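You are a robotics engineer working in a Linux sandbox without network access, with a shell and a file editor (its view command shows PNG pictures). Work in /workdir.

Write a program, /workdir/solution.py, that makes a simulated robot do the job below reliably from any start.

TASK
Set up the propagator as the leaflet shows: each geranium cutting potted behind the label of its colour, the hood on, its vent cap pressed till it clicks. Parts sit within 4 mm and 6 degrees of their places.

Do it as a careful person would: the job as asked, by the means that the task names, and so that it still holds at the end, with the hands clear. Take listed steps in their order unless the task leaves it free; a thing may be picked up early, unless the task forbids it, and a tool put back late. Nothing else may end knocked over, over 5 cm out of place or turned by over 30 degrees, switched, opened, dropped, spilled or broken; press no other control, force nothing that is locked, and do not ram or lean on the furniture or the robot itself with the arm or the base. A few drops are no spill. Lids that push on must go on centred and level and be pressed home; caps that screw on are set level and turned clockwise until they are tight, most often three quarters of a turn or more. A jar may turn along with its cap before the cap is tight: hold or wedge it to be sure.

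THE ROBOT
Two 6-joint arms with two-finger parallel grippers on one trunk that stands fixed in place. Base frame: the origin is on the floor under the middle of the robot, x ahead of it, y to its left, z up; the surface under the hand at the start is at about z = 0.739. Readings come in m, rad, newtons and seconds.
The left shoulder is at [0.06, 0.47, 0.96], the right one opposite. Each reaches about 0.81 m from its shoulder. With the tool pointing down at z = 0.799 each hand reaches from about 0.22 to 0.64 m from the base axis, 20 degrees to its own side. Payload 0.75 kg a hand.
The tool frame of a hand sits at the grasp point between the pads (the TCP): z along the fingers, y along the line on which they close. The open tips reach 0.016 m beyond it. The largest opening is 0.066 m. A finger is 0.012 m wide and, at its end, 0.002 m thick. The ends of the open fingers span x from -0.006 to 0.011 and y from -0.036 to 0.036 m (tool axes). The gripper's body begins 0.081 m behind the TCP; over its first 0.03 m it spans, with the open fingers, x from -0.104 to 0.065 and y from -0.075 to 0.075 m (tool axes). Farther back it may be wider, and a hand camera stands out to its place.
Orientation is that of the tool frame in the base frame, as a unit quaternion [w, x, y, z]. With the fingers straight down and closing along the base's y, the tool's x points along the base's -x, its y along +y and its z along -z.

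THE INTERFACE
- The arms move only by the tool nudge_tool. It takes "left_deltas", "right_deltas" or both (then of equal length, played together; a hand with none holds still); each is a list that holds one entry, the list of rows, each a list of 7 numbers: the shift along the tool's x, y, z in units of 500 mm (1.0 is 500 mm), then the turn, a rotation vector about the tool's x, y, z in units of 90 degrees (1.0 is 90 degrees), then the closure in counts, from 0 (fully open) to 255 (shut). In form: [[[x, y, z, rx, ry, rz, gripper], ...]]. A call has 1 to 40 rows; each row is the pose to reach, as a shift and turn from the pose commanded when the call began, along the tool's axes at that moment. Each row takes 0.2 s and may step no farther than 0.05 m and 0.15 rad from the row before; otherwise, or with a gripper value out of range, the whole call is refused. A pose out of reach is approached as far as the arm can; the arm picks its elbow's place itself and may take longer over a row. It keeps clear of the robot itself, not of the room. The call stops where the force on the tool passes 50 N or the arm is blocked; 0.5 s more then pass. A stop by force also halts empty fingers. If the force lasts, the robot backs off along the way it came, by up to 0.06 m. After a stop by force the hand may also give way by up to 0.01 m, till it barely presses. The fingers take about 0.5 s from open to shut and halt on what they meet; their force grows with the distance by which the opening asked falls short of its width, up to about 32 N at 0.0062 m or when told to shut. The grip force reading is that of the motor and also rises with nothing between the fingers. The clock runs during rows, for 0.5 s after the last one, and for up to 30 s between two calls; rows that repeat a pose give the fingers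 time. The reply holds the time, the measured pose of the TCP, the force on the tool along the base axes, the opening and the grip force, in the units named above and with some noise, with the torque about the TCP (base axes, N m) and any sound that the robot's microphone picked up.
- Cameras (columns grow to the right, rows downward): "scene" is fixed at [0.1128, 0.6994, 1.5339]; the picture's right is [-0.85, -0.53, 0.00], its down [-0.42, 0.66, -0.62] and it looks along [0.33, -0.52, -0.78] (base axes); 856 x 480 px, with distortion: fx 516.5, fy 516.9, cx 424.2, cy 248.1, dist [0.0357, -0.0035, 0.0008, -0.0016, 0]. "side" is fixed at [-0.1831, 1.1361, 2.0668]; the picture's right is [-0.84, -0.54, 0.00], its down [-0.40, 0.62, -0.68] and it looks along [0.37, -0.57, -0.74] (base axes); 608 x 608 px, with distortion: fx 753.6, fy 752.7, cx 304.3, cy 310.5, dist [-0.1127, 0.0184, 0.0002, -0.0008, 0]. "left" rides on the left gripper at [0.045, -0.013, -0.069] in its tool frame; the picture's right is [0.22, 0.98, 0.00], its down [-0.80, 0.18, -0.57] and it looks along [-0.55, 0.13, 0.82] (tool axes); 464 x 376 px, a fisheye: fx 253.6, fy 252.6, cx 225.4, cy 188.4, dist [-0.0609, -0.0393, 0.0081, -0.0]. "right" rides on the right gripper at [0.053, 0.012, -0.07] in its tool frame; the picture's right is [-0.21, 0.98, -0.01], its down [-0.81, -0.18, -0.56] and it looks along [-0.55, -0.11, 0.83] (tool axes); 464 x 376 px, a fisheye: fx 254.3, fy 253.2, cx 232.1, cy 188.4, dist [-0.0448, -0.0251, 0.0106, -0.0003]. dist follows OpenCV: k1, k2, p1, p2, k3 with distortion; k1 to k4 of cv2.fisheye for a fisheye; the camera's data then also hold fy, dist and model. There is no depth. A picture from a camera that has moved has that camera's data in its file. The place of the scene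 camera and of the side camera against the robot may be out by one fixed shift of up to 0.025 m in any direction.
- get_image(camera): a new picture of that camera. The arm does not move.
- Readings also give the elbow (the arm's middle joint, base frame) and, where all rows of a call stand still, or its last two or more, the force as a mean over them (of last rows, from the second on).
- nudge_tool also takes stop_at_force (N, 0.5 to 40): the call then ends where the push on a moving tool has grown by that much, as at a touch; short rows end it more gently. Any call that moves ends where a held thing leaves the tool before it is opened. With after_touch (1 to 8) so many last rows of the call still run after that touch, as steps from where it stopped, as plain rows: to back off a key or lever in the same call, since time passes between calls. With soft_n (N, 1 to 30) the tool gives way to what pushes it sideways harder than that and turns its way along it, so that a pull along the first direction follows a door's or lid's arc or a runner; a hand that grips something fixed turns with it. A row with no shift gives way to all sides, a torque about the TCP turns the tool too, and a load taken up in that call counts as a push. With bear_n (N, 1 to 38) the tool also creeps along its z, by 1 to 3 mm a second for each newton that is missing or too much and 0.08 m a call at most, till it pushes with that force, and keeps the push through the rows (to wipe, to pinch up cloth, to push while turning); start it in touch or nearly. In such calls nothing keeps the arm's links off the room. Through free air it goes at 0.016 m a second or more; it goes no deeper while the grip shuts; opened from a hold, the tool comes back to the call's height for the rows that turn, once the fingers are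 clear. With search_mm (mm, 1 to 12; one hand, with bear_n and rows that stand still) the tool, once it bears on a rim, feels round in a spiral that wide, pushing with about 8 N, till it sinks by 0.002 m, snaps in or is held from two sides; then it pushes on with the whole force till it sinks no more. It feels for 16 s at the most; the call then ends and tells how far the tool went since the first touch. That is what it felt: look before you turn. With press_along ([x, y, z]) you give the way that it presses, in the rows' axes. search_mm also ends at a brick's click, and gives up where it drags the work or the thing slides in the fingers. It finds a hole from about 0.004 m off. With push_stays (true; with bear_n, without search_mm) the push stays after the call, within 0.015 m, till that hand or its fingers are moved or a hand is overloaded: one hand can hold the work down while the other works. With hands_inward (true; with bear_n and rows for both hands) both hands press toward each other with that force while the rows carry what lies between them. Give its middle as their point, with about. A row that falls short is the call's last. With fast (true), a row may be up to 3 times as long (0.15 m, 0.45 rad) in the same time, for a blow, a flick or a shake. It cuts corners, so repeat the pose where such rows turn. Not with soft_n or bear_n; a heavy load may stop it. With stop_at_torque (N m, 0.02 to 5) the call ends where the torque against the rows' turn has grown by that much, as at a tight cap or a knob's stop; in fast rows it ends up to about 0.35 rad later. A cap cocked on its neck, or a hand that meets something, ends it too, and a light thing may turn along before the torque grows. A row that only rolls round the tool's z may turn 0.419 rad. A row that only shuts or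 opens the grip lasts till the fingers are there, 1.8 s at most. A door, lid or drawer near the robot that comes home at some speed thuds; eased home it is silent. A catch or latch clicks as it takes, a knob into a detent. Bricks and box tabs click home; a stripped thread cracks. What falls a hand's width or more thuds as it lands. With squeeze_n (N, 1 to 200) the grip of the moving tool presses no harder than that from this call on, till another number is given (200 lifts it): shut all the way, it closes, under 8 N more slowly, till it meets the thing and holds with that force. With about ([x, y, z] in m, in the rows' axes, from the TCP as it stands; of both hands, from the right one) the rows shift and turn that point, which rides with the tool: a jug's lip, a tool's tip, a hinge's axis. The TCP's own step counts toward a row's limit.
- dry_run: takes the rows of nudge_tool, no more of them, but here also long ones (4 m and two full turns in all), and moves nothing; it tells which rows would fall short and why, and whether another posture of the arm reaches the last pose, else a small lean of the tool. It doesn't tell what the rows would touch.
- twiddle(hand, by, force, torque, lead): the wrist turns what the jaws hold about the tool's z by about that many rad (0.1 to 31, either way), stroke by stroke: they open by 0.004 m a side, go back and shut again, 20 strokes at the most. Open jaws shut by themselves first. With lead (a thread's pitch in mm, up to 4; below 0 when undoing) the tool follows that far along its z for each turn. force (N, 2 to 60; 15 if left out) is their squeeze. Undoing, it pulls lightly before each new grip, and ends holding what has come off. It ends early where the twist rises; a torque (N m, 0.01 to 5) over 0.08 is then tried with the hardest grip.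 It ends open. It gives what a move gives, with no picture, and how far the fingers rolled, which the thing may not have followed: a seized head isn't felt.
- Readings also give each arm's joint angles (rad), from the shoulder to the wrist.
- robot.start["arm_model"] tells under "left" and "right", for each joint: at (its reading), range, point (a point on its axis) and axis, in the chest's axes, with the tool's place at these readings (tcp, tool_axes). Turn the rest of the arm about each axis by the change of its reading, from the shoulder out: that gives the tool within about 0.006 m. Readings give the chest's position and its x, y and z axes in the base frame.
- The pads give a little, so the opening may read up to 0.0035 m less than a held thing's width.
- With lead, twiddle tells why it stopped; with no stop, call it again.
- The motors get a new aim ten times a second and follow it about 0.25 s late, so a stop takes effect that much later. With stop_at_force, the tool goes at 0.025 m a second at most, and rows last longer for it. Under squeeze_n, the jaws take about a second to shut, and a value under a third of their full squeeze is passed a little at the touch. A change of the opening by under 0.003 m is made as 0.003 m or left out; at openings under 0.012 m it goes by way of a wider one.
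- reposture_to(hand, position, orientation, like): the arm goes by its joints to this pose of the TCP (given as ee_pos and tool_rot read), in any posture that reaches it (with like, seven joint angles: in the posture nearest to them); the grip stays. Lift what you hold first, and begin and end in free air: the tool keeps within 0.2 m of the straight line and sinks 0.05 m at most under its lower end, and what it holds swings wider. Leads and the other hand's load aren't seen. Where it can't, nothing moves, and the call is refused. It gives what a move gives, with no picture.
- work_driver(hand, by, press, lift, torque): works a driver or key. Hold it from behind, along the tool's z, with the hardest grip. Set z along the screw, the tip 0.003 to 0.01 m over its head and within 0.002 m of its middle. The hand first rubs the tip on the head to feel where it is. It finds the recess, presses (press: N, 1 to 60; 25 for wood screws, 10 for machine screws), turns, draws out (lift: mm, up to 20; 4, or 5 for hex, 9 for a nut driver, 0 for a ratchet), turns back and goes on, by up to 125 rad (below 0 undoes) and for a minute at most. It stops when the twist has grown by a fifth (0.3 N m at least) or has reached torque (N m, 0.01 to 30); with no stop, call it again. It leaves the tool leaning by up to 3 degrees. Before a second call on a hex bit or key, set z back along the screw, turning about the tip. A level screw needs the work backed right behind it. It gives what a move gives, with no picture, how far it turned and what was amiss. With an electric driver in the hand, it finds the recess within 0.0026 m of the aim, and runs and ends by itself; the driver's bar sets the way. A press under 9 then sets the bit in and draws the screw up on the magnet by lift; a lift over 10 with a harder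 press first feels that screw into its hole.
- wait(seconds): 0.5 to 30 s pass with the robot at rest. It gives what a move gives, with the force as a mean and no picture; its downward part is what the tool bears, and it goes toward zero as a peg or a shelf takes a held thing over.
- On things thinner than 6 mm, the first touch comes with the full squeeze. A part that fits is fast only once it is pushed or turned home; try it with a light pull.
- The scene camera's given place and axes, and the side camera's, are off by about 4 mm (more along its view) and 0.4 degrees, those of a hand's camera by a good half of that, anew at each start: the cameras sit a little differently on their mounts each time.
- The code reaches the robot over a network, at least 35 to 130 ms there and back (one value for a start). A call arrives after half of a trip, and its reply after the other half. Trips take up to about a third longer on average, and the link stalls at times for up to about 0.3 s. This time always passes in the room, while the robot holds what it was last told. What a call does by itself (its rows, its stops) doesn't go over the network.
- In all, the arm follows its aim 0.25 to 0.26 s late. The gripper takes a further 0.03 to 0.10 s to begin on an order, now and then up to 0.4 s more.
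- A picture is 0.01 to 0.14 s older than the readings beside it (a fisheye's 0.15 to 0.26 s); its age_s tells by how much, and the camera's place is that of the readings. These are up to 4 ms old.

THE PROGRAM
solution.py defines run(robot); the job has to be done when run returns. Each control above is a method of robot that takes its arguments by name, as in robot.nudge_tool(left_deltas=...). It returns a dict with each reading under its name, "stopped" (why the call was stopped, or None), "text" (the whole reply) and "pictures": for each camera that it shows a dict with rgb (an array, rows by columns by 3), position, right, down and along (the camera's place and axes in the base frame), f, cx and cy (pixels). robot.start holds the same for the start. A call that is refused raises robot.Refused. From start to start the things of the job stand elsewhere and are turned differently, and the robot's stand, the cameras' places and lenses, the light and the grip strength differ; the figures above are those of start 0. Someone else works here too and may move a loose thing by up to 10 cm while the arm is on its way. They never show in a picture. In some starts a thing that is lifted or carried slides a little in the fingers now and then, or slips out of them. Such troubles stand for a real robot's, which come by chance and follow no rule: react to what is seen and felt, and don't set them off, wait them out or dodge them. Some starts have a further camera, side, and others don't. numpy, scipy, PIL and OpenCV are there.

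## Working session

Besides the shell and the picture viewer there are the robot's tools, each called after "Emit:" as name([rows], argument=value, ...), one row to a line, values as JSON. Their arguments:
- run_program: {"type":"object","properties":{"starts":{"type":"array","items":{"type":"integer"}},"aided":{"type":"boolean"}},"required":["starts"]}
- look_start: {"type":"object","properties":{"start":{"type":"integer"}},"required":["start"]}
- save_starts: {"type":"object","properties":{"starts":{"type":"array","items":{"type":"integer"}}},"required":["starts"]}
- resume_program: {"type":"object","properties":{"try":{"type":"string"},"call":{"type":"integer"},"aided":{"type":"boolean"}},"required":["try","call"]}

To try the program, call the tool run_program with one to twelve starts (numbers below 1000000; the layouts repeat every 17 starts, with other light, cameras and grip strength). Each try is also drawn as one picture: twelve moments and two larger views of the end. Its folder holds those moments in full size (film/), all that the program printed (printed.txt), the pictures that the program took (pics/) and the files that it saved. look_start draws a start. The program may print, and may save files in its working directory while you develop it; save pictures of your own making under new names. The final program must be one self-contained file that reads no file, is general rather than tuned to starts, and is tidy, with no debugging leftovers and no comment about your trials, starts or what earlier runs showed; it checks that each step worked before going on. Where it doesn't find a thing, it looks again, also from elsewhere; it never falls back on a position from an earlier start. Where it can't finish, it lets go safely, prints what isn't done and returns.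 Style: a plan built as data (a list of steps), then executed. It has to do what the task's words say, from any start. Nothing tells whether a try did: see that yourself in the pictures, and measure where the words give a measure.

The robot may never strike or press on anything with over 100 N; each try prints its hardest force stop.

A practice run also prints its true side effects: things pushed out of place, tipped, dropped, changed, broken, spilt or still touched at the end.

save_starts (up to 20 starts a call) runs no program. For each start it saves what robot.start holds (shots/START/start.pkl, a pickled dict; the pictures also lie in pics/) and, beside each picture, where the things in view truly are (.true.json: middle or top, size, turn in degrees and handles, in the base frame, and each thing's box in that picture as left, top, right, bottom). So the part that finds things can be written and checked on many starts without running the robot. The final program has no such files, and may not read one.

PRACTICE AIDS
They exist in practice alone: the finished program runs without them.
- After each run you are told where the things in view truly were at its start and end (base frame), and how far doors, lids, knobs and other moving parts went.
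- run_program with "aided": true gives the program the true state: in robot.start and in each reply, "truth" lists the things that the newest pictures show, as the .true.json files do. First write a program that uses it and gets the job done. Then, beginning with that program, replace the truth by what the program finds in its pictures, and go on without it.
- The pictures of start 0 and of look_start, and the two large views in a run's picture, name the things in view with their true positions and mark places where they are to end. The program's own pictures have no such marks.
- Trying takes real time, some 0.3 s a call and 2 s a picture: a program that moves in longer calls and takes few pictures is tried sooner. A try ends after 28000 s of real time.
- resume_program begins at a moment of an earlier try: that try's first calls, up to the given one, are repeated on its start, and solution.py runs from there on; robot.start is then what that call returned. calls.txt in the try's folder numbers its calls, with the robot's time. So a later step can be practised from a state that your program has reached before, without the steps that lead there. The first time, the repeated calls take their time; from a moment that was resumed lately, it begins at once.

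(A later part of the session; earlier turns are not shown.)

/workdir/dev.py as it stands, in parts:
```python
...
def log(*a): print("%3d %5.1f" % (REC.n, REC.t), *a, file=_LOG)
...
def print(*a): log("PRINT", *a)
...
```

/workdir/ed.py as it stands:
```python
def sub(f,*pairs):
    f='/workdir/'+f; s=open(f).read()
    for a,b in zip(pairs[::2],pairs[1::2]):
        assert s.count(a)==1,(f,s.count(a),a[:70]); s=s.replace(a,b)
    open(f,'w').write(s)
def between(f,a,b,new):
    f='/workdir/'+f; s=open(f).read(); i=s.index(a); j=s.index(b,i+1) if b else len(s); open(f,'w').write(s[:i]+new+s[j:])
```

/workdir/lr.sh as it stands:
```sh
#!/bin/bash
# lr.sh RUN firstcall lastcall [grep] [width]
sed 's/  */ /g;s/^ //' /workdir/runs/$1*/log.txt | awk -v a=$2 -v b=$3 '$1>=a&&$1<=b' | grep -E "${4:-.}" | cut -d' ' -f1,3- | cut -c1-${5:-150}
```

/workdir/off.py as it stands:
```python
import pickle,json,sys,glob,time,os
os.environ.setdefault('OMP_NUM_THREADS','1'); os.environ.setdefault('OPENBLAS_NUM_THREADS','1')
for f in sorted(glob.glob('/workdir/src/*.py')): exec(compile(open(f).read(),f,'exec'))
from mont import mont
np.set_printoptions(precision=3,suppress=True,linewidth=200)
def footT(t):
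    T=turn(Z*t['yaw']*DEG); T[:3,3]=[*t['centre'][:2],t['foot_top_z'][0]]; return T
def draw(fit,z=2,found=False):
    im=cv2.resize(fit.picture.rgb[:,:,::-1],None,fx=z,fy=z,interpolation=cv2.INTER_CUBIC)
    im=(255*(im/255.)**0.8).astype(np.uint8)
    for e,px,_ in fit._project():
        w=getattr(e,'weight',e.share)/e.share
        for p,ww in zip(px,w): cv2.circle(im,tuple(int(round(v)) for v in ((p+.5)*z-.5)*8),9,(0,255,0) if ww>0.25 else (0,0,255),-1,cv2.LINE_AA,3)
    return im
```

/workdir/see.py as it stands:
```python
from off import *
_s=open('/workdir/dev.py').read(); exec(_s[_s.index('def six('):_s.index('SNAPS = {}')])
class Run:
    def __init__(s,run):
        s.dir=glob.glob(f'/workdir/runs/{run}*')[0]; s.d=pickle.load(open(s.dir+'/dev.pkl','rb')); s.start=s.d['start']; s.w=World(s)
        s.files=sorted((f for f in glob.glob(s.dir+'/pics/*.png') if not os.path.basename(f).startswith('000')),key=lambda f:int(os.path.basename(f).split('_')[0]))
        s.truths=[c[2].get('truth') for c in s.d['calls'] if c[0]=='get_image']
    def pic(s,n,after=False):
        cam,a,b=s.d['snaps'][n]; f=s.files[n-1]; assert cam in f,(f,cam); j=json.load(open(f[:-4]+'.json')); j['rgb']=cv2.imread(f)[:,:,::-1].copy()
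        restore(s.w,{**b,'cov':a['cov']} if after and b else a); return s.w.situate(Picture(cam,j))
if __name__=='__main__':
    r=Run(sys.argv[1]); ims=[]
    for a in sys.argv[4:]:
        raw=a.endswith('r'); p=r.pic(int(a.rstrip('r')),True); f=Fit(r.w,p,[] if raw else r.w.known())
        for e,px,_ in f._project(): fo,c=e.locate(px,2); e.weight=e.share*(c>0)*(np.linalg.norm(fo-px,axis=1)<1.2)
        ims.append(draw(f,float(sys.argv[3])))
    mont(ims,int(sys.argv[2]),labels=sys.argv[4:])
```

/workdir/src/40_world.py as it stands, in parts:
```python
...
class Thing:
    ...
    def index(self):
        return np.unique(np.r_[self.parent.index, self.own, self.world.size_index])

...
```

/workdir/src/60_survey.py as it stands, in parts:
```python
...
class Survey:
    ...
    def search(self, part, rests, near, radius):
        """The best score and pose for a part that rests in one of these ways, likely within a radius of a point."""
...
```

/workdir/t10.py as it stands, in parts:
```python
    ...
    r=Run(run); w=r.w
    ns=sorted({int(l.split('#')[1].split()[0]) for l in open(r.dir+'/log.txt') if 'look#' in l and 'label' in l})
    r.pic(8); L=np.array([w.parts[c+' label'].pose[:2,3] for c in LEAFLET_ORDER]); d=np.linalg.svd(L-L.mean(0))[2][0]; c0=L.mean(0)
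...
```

Emit:
run_program(starts=[0,4,9,12], aided=true)

```text
start 0: the program crashed; ended at 1 s after 1 calls; force stops 0; side effects: none; picture: runs/013_start0/film.png
truly, at the start (base frame, m): propagator base middle [0.521, 0.179, 0.761], turned -89.0 degrees; pot grid middle [0.385, 0.17, 0.743], turned -91.0 degrees; clay pot middle [0.334, 0.381, 0.764], turned -134.0 degrees; red geranium cutting middle [0.476, -0.03, 0.787], turned -19.0 degrees; red plant label middle [0.62, 0.561, 0.774], turned 104.0 degrees; clay pot middle [0.301, 0.502, 0.764], turned 80.0 degrees; white geranium cutting middle [0.393, -0.042, 0.787], turned -107.0 degrees; white plant label middle [0.614, 0.422, 0.774], turned 94.0 degrees; clay pot middle [0.456, 0.371, 0.764], turned -86.0 degrees; pink geranium cutting middle [0.405, -0.129, 0.787], turned -169.0 degrees; pink plant label middle [0.594, 0.471, 0.774], turned 94.0 degrees; clay pot middle [0.46, 0.485, 0.764], turned 160.0 degrees; purple geranium cutting middle [0.467, -0.141, 0.787], turned -83.0 degrees; purple plant label middle [0.592, 0.518, 0.774], turned 99.0 degrees; clear hood middle [0.677, 0.097, 0.794], turned -92.0 degrees; vent cap middle [0.609, -0.155, 0.748], turned -110.0 degrees
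truly, at the end (base frame, m): propagator base middle [0.521, 0.179, 0.761], turned -89.0 degrees; pot grid middle [0.385, 0.17, 0.743], turned -91.0 degrees; clay pot middle [0.334, 0.381, 0.764], turned -134.0 degrees; red geranium cutting middle [0.476, -0.03, 0.787], turned -19.0 degrees; red plant label middle [0.62, 0.561, 0.774], turned 104.0 degrees; clay pot middle [0.301, 0.502, 0.764], turned 80.0 degrees; white geranium cutting middle [0.393, -0.042, 0.787], turned -107.0 degrees; white plant label middle [0.614, 0.422, 0.774], turned 94.0 degrees; clay pot middle [0.456, 0.371, 0.764], turned -86.0 degrees; pink geranium cutting middle [0.405, -0.129, 0.787], turned -169.0 degrees; pink plant label middle [0.594, 0.471, 0.774], turned 94.0 degrees; clay pot middle [0.46, 0.485, 0.764], turned 160.0 degrees; purple geranium cutting middle [0.467, -0.141, 0.787], turned -83.0 degrees; purple plant label middle [0.592, 0.518, 0.774], turned 99.0 degrees; clear hood middle [0.677, 0.097, 0.794], turned -92.0 degrees; vent cap middle [0.609, -0.155, 0.748], turned -110.0 degrees
Traceback (most recent call last):
  File "solution.py", line 1787, in dev_run
    try: body(REC)
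         ~~~~^^^^^
  File "solution.py", line 1687, in run
    worker.lookout.first_survey()
    ~~~~~~~~~~~~~~~~~~~~~~~~~~~^^
  File "solution.py", line 1273, in first_survey
    pictures = self.fixed_pictures()
  File "solution.py", line 1262, in fixed_pictures
    arm.park()
    ~~~~~~~~^^
  File "solution.py", line 931, in park
    self.travel(goal)
    ~~~~~~~~~~~^^^^^^
  File "solution.py", line 885, in travel
    self.follow([self._aloft(start)])
    ~~~~~~~~~~~^^^^^^^^^^^^^^^^^^^^^^
  File "solution.py", line 1739, in <lambda>
    setattr(cls, name, lambda self, *a, **k: f(old, self, *a, **k))
                                             ~^^^^^^^^^^^^^^^^^^^^
  File "solution.py", line 1759, in _
    finally: log("  move", a.side[0], (moved(path[-1], FINGERTIP) - a.world.table.pose[:3, 3]) / MM, "miss", wdiff(a.tool.pose, path[-1]), "F", a.force)
             ~~~^^^^^^^^^^^^^^^^^^^^^^^^^^^^^^^^^^^^^^^^^^^^^^^^^^^^^^^^^^^^^^^^^^^^^^^^^^^^^^^^^^^^^^^^^^^^^^^^^^^^^^^^^^^^^^^^^^^^^^^^^^^^^^^^^^^^^^^^
  File "solution.py", line 1714, in log
    def log(*a): print("%3d %5.1f" % (REC.n, REC.t), *a, file=_LOG)
                 ~~~~~^^^^^^^^^^^^^^^^^^^^^^^^^^^^^^^^^^^^^^^^^^^^^
TypeError: print() got an unexpected keyword argument 'file'

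During handling of the above exception, another exception occurred:

Traceback (most recent call last):
  File "solution.py", line 1799, in run
    def run(robot): dev_run(robot, _run)
                    ~~~~~~~^^^^^^^^^^^^^
  File "solution.py", line 1789, in dev_run
    log(traceback.format_exc()); __import__("builtins").print(traceback.format_exc()[-200:])
    ~~~^^^^^^^^^^^^^^^^^^^^^^^^
  File "solution.py", line 1714, in log
    def log(*a): print("%3d %5.1f" % (REC.n, REC.t), *a, file=_LOG)
                 ~~~~~^^^^^^^^^^^^^^^^^^^^^^^^^^^^^^^^^^^^^^^^^^^^^
TypeError: print() got an unexpected keyword argument 'file'

start 4: the program crashed; ended at 1 s after 1 calls; force stops 0; side effects: none; picture: runs/013_start4/film.png
truly, at the start (base frame, m): propagator base middle [0.498, 0.326, 0.77], turned -90.0 degrees; pot grid middle [0.343, 0.315, 0.751], turned -80.0 degrees; clay pot middle [0.319, 0.504, 0.773], turned -102.0 degrees; red geranium cutting middle [0.331, -0.015, 0.797], turned -77.0 degrees; red plant label middle [0.506, 0.606, 0.783], turned 116.0 degrees; clay pot middle [0.36, 0.658, 0.773], turned -126.0 degrees; white geranium cutting middle [0.311, 0.111, 0.797], turned -89.0 degrees; white plant label middle [0.476, 0.71, 0.783], turned -66.0 degrees; clay pot middle [0.389, 0.531, 0.773], turned -64.0 degrees; pink geranium cutting middle [0.501, -0.02, 0.797], turned -75.0 degrees; pink plant label middle [0.538, 0.594, 0.783], turned -59.0 degrees; clay pot middle [0.433, 0.599, 0.773], turned -79.0 degrees; purple geranium cutting middle [0.447, 0.103, 0.797], turned 85.0 degrees; purple plant label middle [0.511, 0.667, 0.783], turned 101.0 degrees; clear hood middle [0.643, 0.279, 0.804], turned -87.0 degrees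; vent cap middle [0.623, 0.06, 0.756], turned -81.0 degrees
truly, at the end (base frame, m): propagator base middle [0.498, 0.326, 0.77], turned -90.0 degrees; pot grid middle [0.343, 0.315, 0.751], turned -80.0 degrees; clay pot middle [0.319, 0.504, 0.773], turned -102.0 degrees; red geranium cutting middle [0.331, -0.015, 0.797], turned -77.0 degrees; red plant label middle [0.506, 0.606, 0.783], turned 116.0 degrees; clay pot middle [0.36, 0.658, 0.773], turned -126.0 degrees; white geranium cutting middle [0.311, 0.111, 0.797], turned -89.0 degrees; white plant label middle [0.476, 0.71, 0.783], turned -66.0 degrees; clay pot middle [0.389, 0.531, 0.773], turned -64.0 degrees; pink geranium cutting middle [0.501, -0.02, 0.797], turned -75.0 degrees; pink plant label middle [0.538, 0.594, 0.783], turned -59.0 degrees; clay pot middle [0.433, 0.599, 0.773], turned -79.0 degrees; purple geranium cutting middle [0.447, 0.103, 0.797], turned 85.0 degrees; purple plant label middle [0.511, 0.667, 0.783], turned 101.0 degrees; clear hood middle [0.643, 0.279, 0.804], turned -87.0 degrees; vent cap middle [0.623, 0.06, 0.756], turned -81.0 degrees
Traceback (most recent call last):
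  File "solution.py", line 1787, in dev_run
    try: body(REC)
         ~~~~^^^^^
  File "solution.py", line 1687, in run
    worker.lookout.first_survey()
    ~~~~~~~~~~~~~~~~~~~~~~~~~~~^^
  File "solution.py", line 1273, in first_survey
    pictures = self.fixed_pictures()
  File "solution.py", line 1262, in fixed_pictures
    arm.park()
    ~~~~~~~~^^
  File "solution.py", line 931, in park
    self.travel(goal)
    ~~~~~~~~~~~^^^^^^
  File "solution.py", line 885, in travel
    self.follow([self._aloft(start)])
    ~~~~~~~~~~~^^^^^^^^^^^^^^^^^^^^^^
  File "solution.py", line 1739, in <lambda>
    setattr(cls, name, lambda self, *a, **k: f(old, self, *a, **k))
                                             ~^^^^^^^^^^^^^^^^^^^^
  File "solution.py", line 1759, in _
    finally: log("  move", a.side[0], (moved(path[-1], FINGERTIP) - a.world.table.pose[:3, 3]) / MM, "miss", wdiff(a.tool.pose, path[-1]), "F", a.force)
             ~~~^^^^^^^^^^^^^^^^^^^^^^^^^^^^^^^^^^^^^^^^^^^^^^^^^^^^^^^^^^^^^^^^^^^^^^^^^^^^^^^^^^^^^^^^^^^^^^^^^^^^^^^^^^^^^^^^^^^^^^^^^^^^^^^^^^^^^^^^
  File "solution.py", line 1714, in log
    def log(*a): print("%3d %5.1f" % (REC.n, REC.t), *a, file=_LOG)
                 ~~~~~^^^^^^^^^^^^^^^^^^^^^^^^^^^^^^^^^^^^^^^^^^^^^
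TypeError: print() got an unexpected keyword argument 'file'

During handling of the above exception, another exception occurred:

Traceback (most recent call last):
  File "solution.py", line 1799, in run
    def run(robot): dev_run(robot, _run)
                    ~~~~~~~^^^^^^^^^^^^^
  File "solution.py", line 1789, in dev_run
    log(traceback.format_exc()); __import__("builtins").print(traceback.format_exc()[-200:])
    ~~~^^^^^^^^^^^^^^^^^^^^^^^^
  File "solution.py", line 1714, in log
    def log(*a): print("%3d %5.1f" % (REC.n, REC.t), *a, file=_LOG)
                 ~~~~~^^^^^^^^^^^^^^^^^^^^^^^^^^^^^^^^^^^^^^^^^^^^^
TypeError: print() got an unexpected keyword argument 'file'

start 9: the program crashed; ended at 1 s after 1 calls; force stops 0; side effects: none; picture: runs/013_start9/film.png
truly, at the start (base frame, m): propagator base middle [0.507, 0.241, 0.755], turned 85.0 degrees; pot grid middle [0.345, 0.245, 0.736], turned -83.0 degrees; clay pot middle [0.319, 0.462, 0.757], turned -67.0 degrees; red geranium cutting middle [0.329, -0.041, 0.781], turned -112.0 degrees; red plant label middle [0.572, 0.559, 0.767], turned -100.0 degrees; clay pot middle [0.324, 0.543, 0.757], turned -119.0 degrees; white geranium cutting middle [0.517, -0.061, 0.781], turned -80.0 degrees; white plant label middle [0.584, 0.592, 0.767], turned 73.0 degrees; clay pot middle [0.41, 0.453, 0.757], turned -68.0 degrees; pink geranium cutting middle [0.373, 0.06, 0.781], turned -72.0 degrees; pink plant label middle [0.547, 0.467, 0.767], turned 67.0 degrees; clay pot middle [0.471, 0.561, 0.757], turned 5.0 degrees; purple geranium cutting middle [0.449, 0.035, 0.781], turned -86.0 degrees; purple plant label middle [0.579, 0.512, 0.767], turned -98.0 degrees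; clear hood middle [0.666, 0.295, 0.788], turned -86.0 degrees; vent cap middle [0.576, -0.008, 0.741], turned -74.0 degrees
truly, at the end (base frame, m): propagator base middle [0.507, 0.241, 0.755], turned 85.0 degrees; pot grid middle [0.345, 0.245, 0.736], turned -83.0 degrees; clay pot middle [0.319, 0.462, 0.757], turned -67.0 degrees; red geranium cutting middle [0.329, -0.041, 0.781], turned -112.0 degrees; red plant label middle [0.572, 0.559, 0.767], turned -100.0 degrees; clay pot middle [0.324, 0.543, 0.757], turned -119.0 degrees; white geranium cutting middle [0.517, -0.061, 0.781], turned -80.0 degrees; white plant label middle [0.584, 0.592, 0.767], turned 73.0 degrees; clay pot middle [0.41, 0.453, 0.757], turned -68.0 degrees; pink geranium cutting middle [0.373, 0.06, 0.781], turned -72.0 degrees; pink plant label middle [0.547, 0.467, 0.767], turned 67.0 degrees; clay pot middle [0.471, 0.561, 0.757], turned 5.0 degrees; purple geranium cutting middle [0.449, 0.035, 0.781], turned -86.0 degrees; purple plant label middle [0.579, 0.512, 0.767], turned -98.0 degrees; clear hood middle [0.666, 0.295, 0.788], turned -86.0 degrees; vent cap middle [0.576, -0.008, 0.741], turned -74.0 degrees
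Traceback (most recent call last):
  File "solution.py", line 1787, in dev_run
    try: body(REC)
         ~~~~^^^^^
  File "solution.py", line 1687, in run
    worker.lookout.first_survey()
    ~~~~~~~~~~~~~~~~~~~~~~~~~~~^^
  File "solution.py", line 1273, in first_survey
    pictures = self.fixed_pictures()
  File "solution.py", line 1262, in fixed_pictures
    arm.park()
    ~~~~~~~~^^
  File "solution.py", line 931, in park
    self.travel(goal)
    ~~~~~~~~~~~^^^^^^
  File "solution.py", line 885, in travel
    self.follow([self._aloft(start)])
    ~~~~~~~~~~~^^^^^^^^^^^^^^^^^^^^^^
  File "solution.py", line 1739, in <lambda>
    setattr(cls, name, lambda self, *a, **k: f(old, self, *a, **k))
                                             ~^^^^^^^^^^^^^^^^^^^^
  File "solution.py", line 1759, in _
    finally: log("  move", a.side[0], (moved(path[-1], FINGERTIP) - a.world.table.pose[:3, 3]) / MM, "miss", wdiff(a.tool.pose, path[-1]), "F", a.force)
             ~~~^^^^^^^^^^^^^^^^^^^^^^^^^^^^^^^^^^^^^^^^^^^^^^^^^^^^^^^^^^^^^^^^^^^^^^^^^^^^^^^^^^^^^^^^^^^^^^^^^^^^^^^^^^^^^^^^^^^^^^^^^^^^^^^^^^^^^^^^
  File "solution.py", line 1714, in log
    def log(*a): print("%3d %5.1f" % (REC.n, REC.t), *a, file=_LOG)
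                 ~~~~~^^^^^^^^^^^^^^^^^^^^^^^^^^^^^^^^^^^^^^^^^^^^^
TypeError: print() got an unexpected keyword argument 'file'

During handling of the above exception, another exception occurred:

Traceback (most recent call last):
  File "solution.py", line 1799, in run
    def run(robot): dev_run(robot, _run)
                    ~~~~~~~^^^^^^^^^^^^^
  File "solution.py", line 1789, in dev_run
    log(traceback.format_exc()); __import__("builtins").print(traceback.format_exc()[-200:])
    ~~~^^^^^^^^^^^^^^^^^^^^^^^^
  File "solution.py", line 1714, in log
    def log(*a): print("%3d %5.1f" % (REC.n, REC.t), *a, file=_LOG)
                 ~~~~~^^^^^^^^^^^^^^^^^^^^^^^^^^^^^^^^^^^^^^^^^^^^^
TypeError: print() got an unexpected keyword argument 'file'

start 12: the program crashed; ended at 1 s after 1 calls; force stops 0; side effects: none; picture: runs/013_start12/film.png
truly, at the start (base frame, m): propagator base middle [0.462, 0.284, 0.769], turned -93.0 degrees; pot grid middle [0.33, 0.271, 0.75], turned -90.0 degrees; clay pot middle [0.314, 0.502, 0.771], turned -50.0 degrees; red geranium cutting middle [0.431, 0.078, 0.795], turned -110.0 degrees; red plant label middle [0.513, 0.591, 0.781], turned 104.0 degrees; clay pot middle [0.325, 0.627, 0.771], turned -125.0 degrees; white geranium cutting middle [0.375, -0.056, 0.795], turned -69.0 degrees; white plant label middle [0.519, 0.556, 0.781], turned -84.0 degrees; clay pot middle [0.428, 0.509, 0.771], turned -71.0 degrees; pink geranium cutting middle [0.326, 0.095, 0.795], turned -103.0 degrees; pink plant label middle [0.557, 0.508, 0.781], turned 89.0 degrees; clay pot middle [0.419, 0.651, 0.771], turned -97.0 degrees; purple geranium cutting middle [0.509, -0.007, 0.795], turned -64.0 degrees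; purple plant label middle [0.517, 0.662, 0.781], turned -80.0 degrees; clear hood middle [0.636, 0.318, 0.802], turned -91.0 degrees; vent cap middle [0.642, 0.119, 0.755], turned -88.0 degrees
truly, at the end (base frame, m): propagator base middle [0.462, 0.284, 0.769], turned -93.0 degrees; pot grid middle [0.33, 0.271, 0.75], turned -90.0 degrees; clay pot middle [0.314, 0.502, 0.771], turned -50.0 degrees; red geranium cutting middle [0.431, 0.078, 0.795], turned -110.0 degrees; red plant label middle [0.513, 0.591, 0.781], turned 104.0 degrees; clay pot middle [0.325, 0.627, 0.771], turned -125.0 degrees; white geranium cutting middle [0.375, -0.056, 0.795], turned -69.0 degrees; white plant label middle [0.519, 0.556, 0.781], turned -84.0 degrees; clay pot middle [0.428, 0.509, 0.771], turned -71.0 degrees; pink geranium cutting middle [0.326, 0.095, 0.795], turned -103.0 degrees; pink plant label middle [0.557, 0.508, 0.781], turned 89.0 degrees; clay pot middle [0.419, 0.651, 0.771], turned -97.0 degrees; purple geranium cutting middle [0.509, -0.007, 0.795], turned -64.0 degrees; purple plant label middle [0.517, 0.662, 0.781], turned -80.0 degrees; clear hood middle [0.636, 0.318, 0.802], turned -91.0 degrees; vent cap middle [0.642, 0.119, 0.755], turned -88.0 degrees
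Traceback (most recent call last):
  File "solution.py", line 1787, in dev_run
    try: body(REC)
         ~~~~^^^^^
  File "solution.py", line 1687, in run
    worker.lookout.first_survey()
    ~~~~~~~~~~~~~~~~~~~~~~~~~~~^^
  File "solution.py", line 1273, in first_survey
    pictures = self.fixed_pictures()
  File "solution.py", line 1262, in fixed_pictures
    arm.park()
    ~~~~~~~~^^
  File "solution.py", line 931, in park
    self.travel(goal)
    ~~~~~~~~~~~^^^^^^
  File "solution.py", line 885, in travel
    self.follow([self._aloft(start)])
    ~~~~~~~~~~~^^^^^^^^^^^^^^^^^^^^^^
  File "solution.py", line 1739, in <lambda>
    setattr(cls, name, lambda self, *a, **k: f(old, self, *a, **k))
                                             ~^^^^^^^^^^^^^^^^^^^^
  File "solution.py", line 1759, in _
    finally: log("  move", a.side[0], (moved(path[-1], FINGERTIP) - a.world.table.pose[:3, 3]) / MM, "miss", wdiff(a.tool.pose, path[-1]), "F", a.force)
             ~~~^^^^^^^^^^^^^^^^^^^^^^^^^^^^^^^^^^^^^^^^^^^^^^^^^^^^^^^^^^^^^^^^^^^^^^^^^^^^^^^^^^^^^^^^^^^^^^^^^^^^^^^^^^^^^^^^^^^^^^^^^^^^^^^^^^^^^^^^
  File "solution.py", line 1714, in log
    def log(*a): print("%3d %5.1f" % (REC.n, REC.t), *a, file=_LOG)
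                 ~~~~~^^^^^^^^^^^^^^^^^^^^^^^^^^^^^^^^^^^^^^^^^^^^^
TypeError: print() got an unexpected keyword argument 'file'

During handling of the above exception, another exception occurred:

Traceback (most recent call last):
  File "solution.py", line 1799, in run
    def run(robot): dev_run(robot, _run)
                    ~~~~~~~^^^^^^^^^^^^^
  File "solution.py", line 1789, in dev_run
    log(traceback.format_exc()); __import__("builtins").print(traceback.format_exc()[-200:])
    ~~~^^^^^^^^^^^^^^^^^^^^^^^^
  File "solution.py", line 1714, in log
    def log(*a): print("%3d %5.1f" % (REC.n, REC.t), *a, file=_LOG)
                 ~~~~~^^^^^^^^^^^^^^^^^^^^^^^^^^^^^^^^^^^^^^^^^^^^^
TypeError: print() got an unexpected keyword argument 'file'
```

```bash
cd /workdir && python - <<'E'
from ed import *
sub('dev.py','def log(*a): print("%3d','_print = print\ndef log(*a): _print("%3d','__import__("builtins").print(','_print(')
E
cat src/*.py dev.py ex8.py > solution.py; rm -rf runs/013*
```

```text
(no output)
```

Emit:
run_program(starts=[0,4,9], aided=true)

```text
start 0: the program ran to its end; ended at 657 s after 401 calls; force stops 0; side effects: none; picture: runs/014_start0/film.png
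truly, at the start (base frame, m): propagator base middle [0.521, 0.179, 0.761], turned -89.0 degrees; pot grid middle [0.385, 0.17, 0.743], turned -91.0 degrees; clay pot middle [0.334, 0.381, 0.764], turned -134.0 degrees; red geranium cutting middle [0.476, -0.03, 0.787], turned -19.0 degrees; red plant label middle [0.62, 0.561, 0.774], turned 104.0 degrees; clay pot middle [0.301, 0.502, 0.764], turned 80.0 degrees; white geranium cutting middle [0.393, -0.042, 0.787], turned -107.0 degrees; white plant label middle [0.614, 0.422, 0.774], turned 94.0 degrees; clay pot middle [0.456, 0.371, 0.764], turned -86.0 degrees; pink geranium cutting middle [0.405, -0.129, 0.787], turned -169.0 degrees; pink plant label middle [0.594, 0.471, 0.774], turned 94.0 degrees; clay pot middle [0.46, 0.485, 0.764], turned 160.0 degrees; purple geranium cutting middle [0.467, -0.141, 0.787], turned -83.0 degrees; purple plant label middle [0.592, 0.518, 0.774], turned 99.0 degrees; clear hood middle [0.677, 0.097, 0.794], turned -92.0 degrees; vent cap middle [0.609, -0.155, 0.748], turned -110.0 degrees
truly, at the end (base frame, m): propagator base middle [0.521, 0.181, 0.761], turned -89.0 degrees; pot grid middle [0.52, 0.181, 0.77], turned 91.0 degrees; clay pot middle [0.508, 0.213, 0.771], turned 154.0 degrees; red geranium cutting middle [0.512, 0.082, 0.798], turned -2.0 degrees; red plant label middle [0.62, 0.561, 0.774], turned 104.0 degrees; clay pot middle [0.51, 0.085, 0.771], turned -164.0 degrees; white geranium cutting middle [0.509, 0.15, 0.798], turned -98.0 degrees; white plant label middle [0.614, 0.422, 0.774], turned 94.0 degrees; clay pot middle [0.509, 0.149, 0.771], turned -112.0 degrees; pink geranium cutting middle [0.509, 0.211, 0.798], turned 163.0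 degrees; pink plant label middle [0.554, 0.213, 0.776], turned 91.0 degrees; clay pot middle [0.507, 0.278, 0.771], turned 132.0 degrees; purple geranium cutting middle [0.51, 0.277, 0.798], turned -84.0 degrees; purple plant label middle [0.553, 0.279, 0.776], turned -89.0 degrees; clear hood middle [0.677, 0.097, 0.794], turned -92.0 degrees; vent cap middle [0.609, -0.155, 0.748], turned -110.0 degrees

start 4: the program ran to its end; ended at 759 s after 474 calls; force stops 0; side effects: none; picture: runs/014_start4/film.png
truly, at the start (base frame, m): propagator base middle [0.498, 0.326, 0.77], turned -90.0 degrees; pot grid middle [0.343, 0.315, 0.751], turned -80.0 degrees; clay pot middle [0.319, 0.504, 0.773], turned -102.0 degrees; red geranium cutting middle [0.331, -0.015, 0.797], turned -77.0 degrees; red plant label middle [0.506, 0.606, 0.783], turned 116.0 degrees; clay pot middle [0.36, 0.658, 0.773], turned -126.0 degrees; white geranium cutting middle [0.311, 0.111, 0.797], turned -89.0 degrees; white plant label middle [0.476, 0.71, 0.783], turned -66.0 degrees; clay pot middle [0.389, 0.531, 0.773], turned -64.0 degrees; pink geranium cutting middle [0.501, -0.02, 0.797], turned -75.0 degrees; pink plant label middle [0.538, 0.594, 0.783], turned -59.0 degrees; clay pot middle [0.433, 0.599, 0.773], turned -79.0 degrees; purple geranium cutting middle [0.447, 0.103, 0.797], turned 85.0 degrees; purple plant label middle [0.511, 0.667, 0.783], turned 101.0 degrees; clear hood middle [0.643, 0.279, 0.804], turned -87.0 degrees; vent cap middle [0.623, 0.06, 0.756], turned -81.0 degrees
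truly, at the end (base frame, m): propagator base middle [0.49, 0.327, 0.77], turned -92.0 degrees; pot grid middle [0.492, 0.395, 0.784], turned 88.0 degrees; clay pot middle [0.481, 0.429, 0.788], turned -149.0 degrees; red geranium cutting middle [0.331, -0.015, 0.797], turned -77.0 degrees; red plant label middle [0.506, 0.606, 0.783], turned 116.0 degrees; clay pot middle [0.36, 0.658, 0.773], turned -126.0 degrees; white geranium cutting middle [0.311, 0.111, 0.797], turned -89.0 degrees; white plant label middle [0.476, 0.71, 0.783], turned -66.0 degrees; clay pot middle [0.479, 0.361, 0.781], turned -159.0 degrees; pink geranium cutting middle [0.501, -0.02, 0.797], turned -75.0 degrees; pink plant label middle [0.538, 0.594, 0.783], turned -59.0 degrees; clay pot middle [0.475, 0.296, 0.781], turned -125.0 degrees; purple geranium cutting middle [0.447, 0.103, 0.797], turned 85.0 degrees; purple plant label middle [0.511, 0.667, 0.783], turned 101.0 degrees; clear hood middle [0.643, 0.279, 0.804], turned -87.0 degrees; vent cap middle [0.623, 0.06, 0.756], turned -81.0 degrees

start 9: the program ran to its end; ended at 635 s after 379 calls; force stops 0; side effects: none; picture: runs/014_start9/film.png
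truly, at the start (base frame, m): propagator base middle [0.507, 0.241, 0.755], turned 85.0 degrees; pot grid middle [0.345, 0.245, 0.736], turned -83.0 degrees; clay pot middle [0.319, 0.462, 0.757], turned -67.0 degrees; red geranium cutting middle [0.329, -0.041, 0.781], turned -112.0 degrees; red plant label middle [0.572, 0.559, 0.767], turned -100.0 degrees; clay pot middle [0.324, 0.543, 0.757], turned -119.0 degrees; white geranium cutting middle [0.517, -0.061, 0.781], turned -80.0 degrees; white plant label middle [0.584, 0.592, 0.767], turned 73.0 degrees; clay pot middle [0.41, 0.453, 0.757], turned -68.0 degrees; pink geranium cutting middle [0.373, 0.06, 0.781], turned -72.0 degrees; pink plant label middle [0.547, 0.467, 0.767], turned 67.0 degrees; clay pot middle [0.471, 0.561, 0.757], turned 5.0 degrees; purple geranium cutting middle [0.449, 0.035, 0.781], turned -86.0 degrees; purple plant label middle [0.579, 0.512, 0.767], turned -98.0 degrees; clear hood middle [0.666, 0.295, 0.788], turned -86.0 degrees; vent cap middle [0.576, -0.008, 0.741], turned -74.0 degrees
truly, at the end (base frame, m): propagator base middle [0.506, 0.241, 0.755], turned 85.0 degrees; pot grid middle [0.505, 0.241, 0.763], turned 85.0 degrees; clay pot middle [0.497, 0.275, 0.765], turned 170.0 degrees; red geranium cutting middle [0.483, 0.145, 0.793], turned -113.0 degrees; red plant label middle [0.571, 0.559, 0.767], turned -100.0 degrees; clay pot middle [0.491, 0.209, 0.765], turned 175.0 degrees; white geranium cutting middle [0.491, 0.211, 0.793], turned -111.0 degrees; white plant label middle [0.584, 0.593, 0.767], turned 72.0 degrees; clay pot middle [0.485, 0.142, 0.765], turned -132.0 degrees; pink geranium cutting middle [0.497, 0.275, 0.793], turned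 -145.0 degrees; pink plant label middle [0.546, 0.468, 0.767], turned 67.0 degrees; clay pot middle [0.503, 0.341, 0.765], turned -62.0 degrees; purple geranium cutting middle [0.504, 0.34, 0.793], turned -106.0 degrees; purple plant label middle [0.551, 0.337, 0.77], turned 85.0 degrees; clear hood middle [0.666, 0.295, 0.788], turned -86.0 degrees; vent cap middle [0.576, -0.008, 0.741], turned -74.0 degrees
```

```bash
cd /workdir && ./lr.sh 014_start4 0 62 'search|look|ROUTE|PRINT|INSERT|SEAT|shut|TEXT' 170
```

```text
9 search base 0.33 views 1 [392. 316. 739.] tilt 0 err[-106. -10. -8.]/0 0s
9 search grid 0.86 views 1 [350. 286. 739.] tilt 0 err[ 7. -29. -8.1]/0 0s
9 search red pot 0.88 views 1 [359. 658. 746.1] tilt 0 err[-1. -0. -0.4]/0 0s
9 search pink pot 0.87 views 1 [392. 517. 746.8] tilt 0 err[ 3. -14. 0.3]/0 0s
9 search purple pot 0.82 views 1 [323. 496. 746.8] tilt 0 err[ 4. -8. 0.3]/0 0s
9 search white pot 0.66 views 1 [431. 598. 746.9] tilt 0 err[-2. -1. 0.4]/0 0s
9 look#2 s grid n5 0.98 err[ 0. -0.9 5.8] yaw0 tilt 0/0
9 search base 0.97 views 1 [503. 328. 752.8] tilt 0 err[5. 2. 6.4]/0 0s
12 look#3 r base n5 0.97 err[2.2 1.5 1.6] yaw0 tilt 0/0
14 look#4 r base n6 0.97 err[ 2.1 2.8 -1.6] yaw0 tilt 0/0
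16 look#5 r base n2 1.00 err[ 1.8 3.2 -2.5] yaw0 tilt 0/0
18 look#6 r base n2 0.98 err[1. 1.1 1.3] yaw0 tilt 0/0
18 look#6 r right finger n2 0.88 
22 look#7 l base n5 0.96 err[ 0.8 -0.7 -0. ] yaw0 tilt 0/0
24 look#8 l base n3 0.99 err[ 0.8 -0. -0.1] yaw0 tilt 0/0
26 look#9 l base n5 0.99 err[-0. 0.2 0.2] yaw0 tilt 0/0
28 look#10 l base n5 0.92 err[-0.9 -0.1 0.3] yaw0 tilt 0/0
30 look#11 l base n4 0.89 err[-0.9 -0. -0.1] yaw0 tilt 0/0
32 look#12 l base n6 0.91 err[-1.1 -0.2 -0.4] yaw0 tilt 0/0
32 look#12 l left finger n2 0.99 
32 search hood 0.44 views 12 [638. 271. 746.7] tilt 0 err[-5. -8. 0.]/0 1s
32 look#12 l hood n1 0.40 err[-3.3 -4.7 0.1] yaw0 tilt 0/0
32 look#12 l hood n1 0.85 err[-3.3 -4.9 0.2] yaw1 tilt 0/0
32 look#12 l hood n1 0.56 err[-3.1 -4.7 0. ] yaw1 tilt 0/0
32 look#12 r hood n1 0.91 err[-3.1 -4.7 0. ] yaw0 tilt 0/0
32 search rack 0.62 views 12 [494. 658. 746.6] tilt 0 None 0s
32 look#12 l rack n1 0.51 
32 look#12 l rack n1 0.63 
32 look#12 l rack n1 0.45 
32 look#12 l rack n1 0.36 
32 search cap 0.90 views 12 [629. 58. 746.7] tilt 0 err[ 6. -2. -0.6]/0 0s
32 look#12 r cap n0 None err[ 6. -2. -0.6] yaw0 tilt 0/0
32 look#12 r cap n1 0.95 err[ 0.5 -3.2 -0.7] yaw0 tilt 0/0
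32 look#12 r cap n1 0.96 err[ 0.2 -3.3 -0.7] yaw0 tilt 0/0
32 look#12 l cap n0 None err[ 0.2 -3.3 -0.7] yaw0 tilt 0/0
32 search red cutting 0.76 views 12 [329. -14. 746.6] tilt 0 err[-2. 1. 0.2]/0 1s
32 look#12 r red cutting n0 None err[-2. 1. 0.2] yaw0 tilt 0/0
32 look#12 r red cutting n1 1.00 err[ 0.4 -1.3 0.2] yaw0 tilt 0/0
32 look#12 r red cutting n1 1.00 err[ 0.5 -1.2 0.2] yaw0 tilt 0/0
32 look#12 r red cutting n1 0.58 err[ 0.6 -1.3 0.2] yaw0 tilt 0/0
32 search pink cutting 0.86 views 12 [497. -23. 746.6] tilt 0 err[-4. -3. 0.2]/0 1s
32 look#12 r pink cutting n1 1.00 err[-3.2 -3.4 0.2] yaw0 tilt 0/0
32 look#12 r pink cutting n1 1.00 err[-3. -3.7 0.2] yaw0 tilt 0/0
32 look#12 r pink cutting n1 1.00 err[-2.9 -3.8 0.2] yaw0 tilt 0/0
32 look#12 r pink cutting n1 1.00 err[-2.9 -3.6 0.2] yaw0 tilt 0/0
32 search purple cutting 0.70 views 12 [455. 100. 746.6] tilt 0 err[ 8. -3. 0.2]/0 1s
32 look#12 r purple cutting n1 1.00 err[ 0.9 -2.8 0.2] yaw0 tilt 0/0
32 look#12 r purple cutting n1 1.00 err[ 0.8 -2.9 0.2] yaw0 tilt 0/0
32 look#12 r purple cutting n1 0.87 err[ 1. -3. 0.2] yaw0 tilt 0/0
32 look#12 r purple cutting n1 1.00 err[ 1. -2.9 0.2] yaw0 tilt 0/0
32 search white cutting 0.70 views 12 [305. 109. 746.7] tilt 0 err[-6. -2. 0.2]/0 1s
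32 look#12 r white cutting n1 0.87 err[-2.7 -3.5 0.2] yaw0 tilt 0/0
32 look#12 r white cutting n1 1.00 err[-2.5 -3.5 0.2] yaw0 tilt 0/0
32 look#12 r white cutting n1 1.00 err[-2.2 -3.5 0.2] yaw0 tilt 0/0
32 look#12 l white cutting n0 None err[-2.2 -3.5 0.2] yaw0 tilt 0/0
32 search red label 0.79 views 12 [503. 607. 752.7] tilt 0 err[-3. 1. 0.7]/0 1s
32 look#12 l red label n1 0.82 err[-2.3 0.7 0.6] yaw-1 tilt 0/0
32 look#12 l red label n1 0.77 err[-2.4 0.4 0.5] yaw-1 tilt 0/0
32 look#12 l red label n1 0.66 err[-2.4 0.4 0.5] yaw-1 tilt 0/0
32 look#12 l red label n1 0.94 err[-2.4 0.4 0.2] yaw-2 tilt 0/0
32 search pink label 0.77 views 12 [536. 595. 752.6] tilt 0 err[-2. 1. 0.6]/0 1s
32 look#12 l pink label n0 None err[-2. 1. 0.6] yaw-7 tilt 0/0
32 look#12 l pink label n1 0.97 err[-2.1 0.7 0.6] yaw-5 tilt 0/0
32 look#12 l pink label n1 0.83 err[-2.4 0.4 1. ] yaw-1 tilt 0/0
32 look#12 l pink label n1 0.95 err[-2.2 0.3 0.5] yaw-2 tilt 0/0
32 search purple label 0.78 views 12 [509. 667. 752.6] tilt 0 err[-2. 0. 0.6]/0 1s
32 look#12 l purple label n1 1.00 err[-2.3 1. 0.4] yaw7 tilt 0/0
32 look#12 l purple label n1 0.96 err[-3.2 0.4 1. ] yaw4 tilt 0/0
32 look#12 l purple label n1 0.96 err[-3.3 0.5 1.2] yaw3 tilt 0/0
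32 look#12 l purple label n1 0.79 err[-3.1 0.5 0.8] yaw2 tilt 0/0
32 search white label 0.49 views 12 [521. 604. 752.6] tilt 0 err[ 45. -106. 0.7]/0 1s
32 look#12 l white label n0 None err[ 45. -106. 0.7] yaw-0 tilt 0/0
32 look#12 l white label n1 0.36 err[ 45. -106. 0.7] yaw-0 tilt 0/0
32 look#12 l white label n1 0.37 err[ 45. -106. 0.7] yaw-0 tilt 0/0
32 look#12 l white label n1 0.58 err[ 47.2 -106.8 0.6] yaw0 tilt 0/0
32 ROUTE grid 0.3 ('left', 0, 20, False) 0s
35 look#13 l grid n1 1.00 err[-2.3 -0.7 -0.3] yaw0 tilt 0/0
37 look#14 l grid n1 1.00 err[-1.6 -1. -0. ] yaw0 tilt 0/0
39 look#15 l grid n1 0.05 err[-23.6 44. -0. ] yaw0 tilt 0/0
39 look#15 l grid n1 0.71 err[-13.7 66. 0.2] yaw0 tilt 0/0
42 shut gap 18.0
44 look#16 l grid n1 0.65 err[-12.3 67. 1.8] yaw0 tilt 0/1
47 look#17 l base n1 0.87 err[-2.1 -0.6 0.6] yaw0 tilt 0/0
47 look#17 l grid n1 0.68 err[ -2.1 -68.2 1. ] yaw-0 tilt 0/0
52 INSERT grid True [1. 0.6 0.2]
56 look#18 l base n2 0.81 err[-2. -1.2 0.7] yaw0 tilt 0/0
56 SEAT grid False [ 2.4 0. -5.5] 10 err[ -2. -67.5 -10.3] yaw0 tilt 10/10
56 SEAT grid False [ 2.4 0. -5.5] 10 err[ -2. -67.5 -10.3] yaw0 tilt 10/10
56 ROUTE grid 0.4 ('left', 0, 20, False) 0s
59 look#19 l grid n1 0.89 err[ -2.4 -67.8 -12.3] yaw0 tilt 10/10
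61 look#20 l grid n1 0.63 err[ -2.8 -67.4 -11.1] yaw0 tilt 10/10
```

```bash
cd /workdir && cat > sm.sh <<'E'
#!/bin/bash
# sm.sh RUN : compact summary of runs
for d in /workdir/runs/$1*; do echo "## $(basename $d)"; python3 - "$d" <<'P'
import sys,re
o=[]
for l in open(sys.argv[1]+'/log.txt'):
    w=re.sub(r' +',' ',l.strip()).replace('[ ','[').split(' ',2)
    if len(w)<3: continue
    n,_,t=w
    if t.startswith('search'):
        m=re.search(r'err\[(.*?)\]',t); e=max(abs(float(x)) for x in m.group(1).split()) if m else 0; sc=float(re.search(r' (-?\d\.\d\d) views',t).group(1))
        if 'views 1 ' not in t and (e>12 or sc<.35): o.append(f'{n}:{t.split(" views")[0]} e{e:.0f}')
    elif t.startswith('INSERT') and 'False' in t: o.append(f'{n}:ins- '+t[7:t.index('False')-1])
    elif t.startswith('SEAT') and 'False' in t: o.append(f'{n}:{t[:t.index("err")-1] if "err" in t else t}')
    elif t.startswith(('PRINT','TEXT','BEAR')) : o.append(f'{n}:{t[:90]}')
    elif 'Error' in l: o.append(l.strip()[:150])
p=[]
for x in o:
    if not p or x!=p[-1]: p.append(x)
print(' | '.join(p[:40]))
P
done
E
chmod +x sm.sh; ./sm.sh 014_start0; ./sm.sh 014_start9
```

```text
## 014_start0
30:search white label 0.32 e455 | 105:PRINT seat white pot: the white pot is not where it was | 299:ins- purple label | 310:ins- purple label | 355:PRINT seat white label: no hand can get at the white label | 364:search white label 0.43 e392 | 364:PRINT seat white label: no hand can get at the white label | 373:search white label 0.37 e374 | 373:PRINT seat white label: no hand can get at the white label | 382:search white label 0.43 e386 | 382:PRINT seat white label: no hand can get at the white label | 391:search white label 0.38 e455 | 391:PRINT seat white label: no hand can get at the white label |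 400:search white label 0.43 e418 | 400:PRINT seat white label: no hand can get at the white label | 401:PRINT Not done: seat white label, seat red label, seat hood, seat cap, press cap
## 014_start9
31:search hood 0.34 e16 | 31:search red label 0.20 e90 | 31:search white label 0.21 e51 | 124:PRINT seat red pot: the red pot is not where it was | 139:search red label 0.28 e84 | 145:search white label 0.45 e122 | 217:PRINT seat white cutting: the white cutting is not where it was | 333:PRINT seat white label: no hand can get at the white label | 342:search white label 0.59 e264 | 342:PRINT seat white label: no hand can get at the white label | 351:search white label 0.64 e263 | 351:PRINT seat white label: no hand can get at the white label | 360:search white label 0.64 e385 | 360:PRINT seat white label: no hand can get at the white label | 369:search white label 0.60 e316 | 369:PRINT seat white label: no hand can get at the white label | 378:search white label 0.62 e313 | 378:PRINT seat white label: no hand can get at the white label | 379:PRINT Not done: seat white label, seat red label, seat pink label, seat hood, seat cap, pr
```

```bash
cd /workdir && python see.py 014_start9 3 1 7r 8r 9r 10r 11r 1r; ./lr.sh 014_start9 31 31 'label|rack|hood'; ./lr.sh 014_start9 115 126 'look|PRINT|SEAT' ; ./lr.sh 014_start9 205 220 'look|PRINT|SEAT';  ./lr.sh 014_start0 95 106 'look|PRINT|SEAT'
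```

```text
31 search hood 0.34 views 12 [650. 289. 732.6] tilt 0 err[-16. -6. 0.8]/0 1s
31 look#12 l hood n1 0.82 err[-11.2 -1.2 1.2] yaw0 tilt 0/0
31 look#12 l hood n1 0.47 err[-11. -1.3 1.1] yaw0 tilt 0/0
31 look#12 l hood n1 0.64 err[-11.1 -1.4 1.1] yaw0 tilt 0/0
31 look#12 l hood n1 0.73 err[-11. -1.3 1. ] yaw0 tilt 0/0
31 search rack 0.52 views 12 [566. 541. 732.8] tilt 0 None 0s
31 look#12 l rack n1 0.40 
31 look#12 l rack n1 0.55 
31 look#12 l rack n1 0.52 
31 look#12 l rack n1 0.74 
31 search red label 0.20 views 12 [536. 469. 738.7] tilt 0 err[-36. -90. 2.1]/0 1s
31 search pink label 0.49 views 12 [539. 466. 738.7] tilt 0 err[-8. -1. 2.1]/0 1s
31 look#12 l pink label n1 1.00 err[-10.1 2.9 1.7] yaw0 tilt 0/0
31 look#12 l pink label n1 1.00 err[-9.2 2.1 0.8] yaw-2 tilt 0/0
31 look#12 l pink label n1 0.67 err[-9. 1.9 0.5] yaw-1 tilt 0/0
31 look#12 l pink label n1 1.00 err[-8.7 2. 0.3] yaw-0 tilt 0/0
31 search purple label 0.60 views 12 [572. 517. 738.5] tilt 0 err[-7. 5. 1.9]/0 1s
31 look#12 l purple label n0 None err[-7. 5. 1.9] yaw-14 tilt 0/0
31 look#12 l purple label n1 0.97 err[-9.1 2.1 1.7] yaw-7 tilt 0/0
31 look#12 l purple label n1 1.00 err[-8.2 2.3 1.3] yaw-4 tilt 0/0
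31 look#12 l purple label n1 1.00 err[-8.4 2.4 1.2] yaw-3 tilt 0/0
31 search white label 0.21 views 12 [569. 541. 738.4] tilt 0 err[-15. -51. 1.8]/0 1s
122 look#36 l base n5 0.96 err[-8.6 1.5 0.8] yaw-0 tilt 0/0
122 SEAT white pot True [-0.5 0.2 0.6] 0 err[-8.7 2.1 3.3] yaw0 tilt 0/0
124 look#37 l red pot n1 0.0 err[-9.5 1.8 1.3] yaw0 tilt 0/0
124 look#37 l red pot n1 0.0 err[-9.5 1.8 1.3] yaw0 tilt 0/0
124 look#37 l red pot n1 0.10 err[-9.5 1.8 1.3] yaw0 tilt 0/0
124 PRINT seat red pot: the red pot is not where it was
211 look#66 r white cutting n1 0.96 err[-6.7 -0.1 1.8] yaw0 tilt 0/0
217 look#67 l white cutting n1 0.40 err[-6.7 -0.1 1.8] yaw0 tilt 0/0
217 look#67 l white cutting n1 0.40 err[-6.7 -0.1 1.8] yaw0 tilt 0/0
217 look#67 l white cutting n0 None err[-6.7 -0.1 1.8] yaw0 tilt 0/0
217 PRINT seat white cutting: the white cutting is not where it was
99 look#30 l base n4 0.97 err[ 0.6 -4.1 2.1] yaw-1 tilt 0/0
99 SEAT pink pot True [-0.2 0.3 0.6] 0 err[ 1.2 -3.5 3.4] yaw0 tilt 0/0
101 look#31 l white pot n1 0.96 err[ 1.9 -3.3 1.5] yaw0 tilt 0/0
103 look#32 l white pot n1 1.00 err[ 1.4 -3.7 1.6] yaw0 tilt 0/0
105 look#33 l white pot n1 0.0 err[ 1.4 -3.7 1.6] yaw0 tilt 0/0
105 look#33 l white pot n1 0.08 err[ 1.4 -3.7 1.6] yaw0 tilt 0/0
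105 look#33 l white pot n1 0.10 err[ 1.4 -3.7 1.6] yaw0 tilt 0/0
105 PRINT seat white pot: the white pot is not where it was
```

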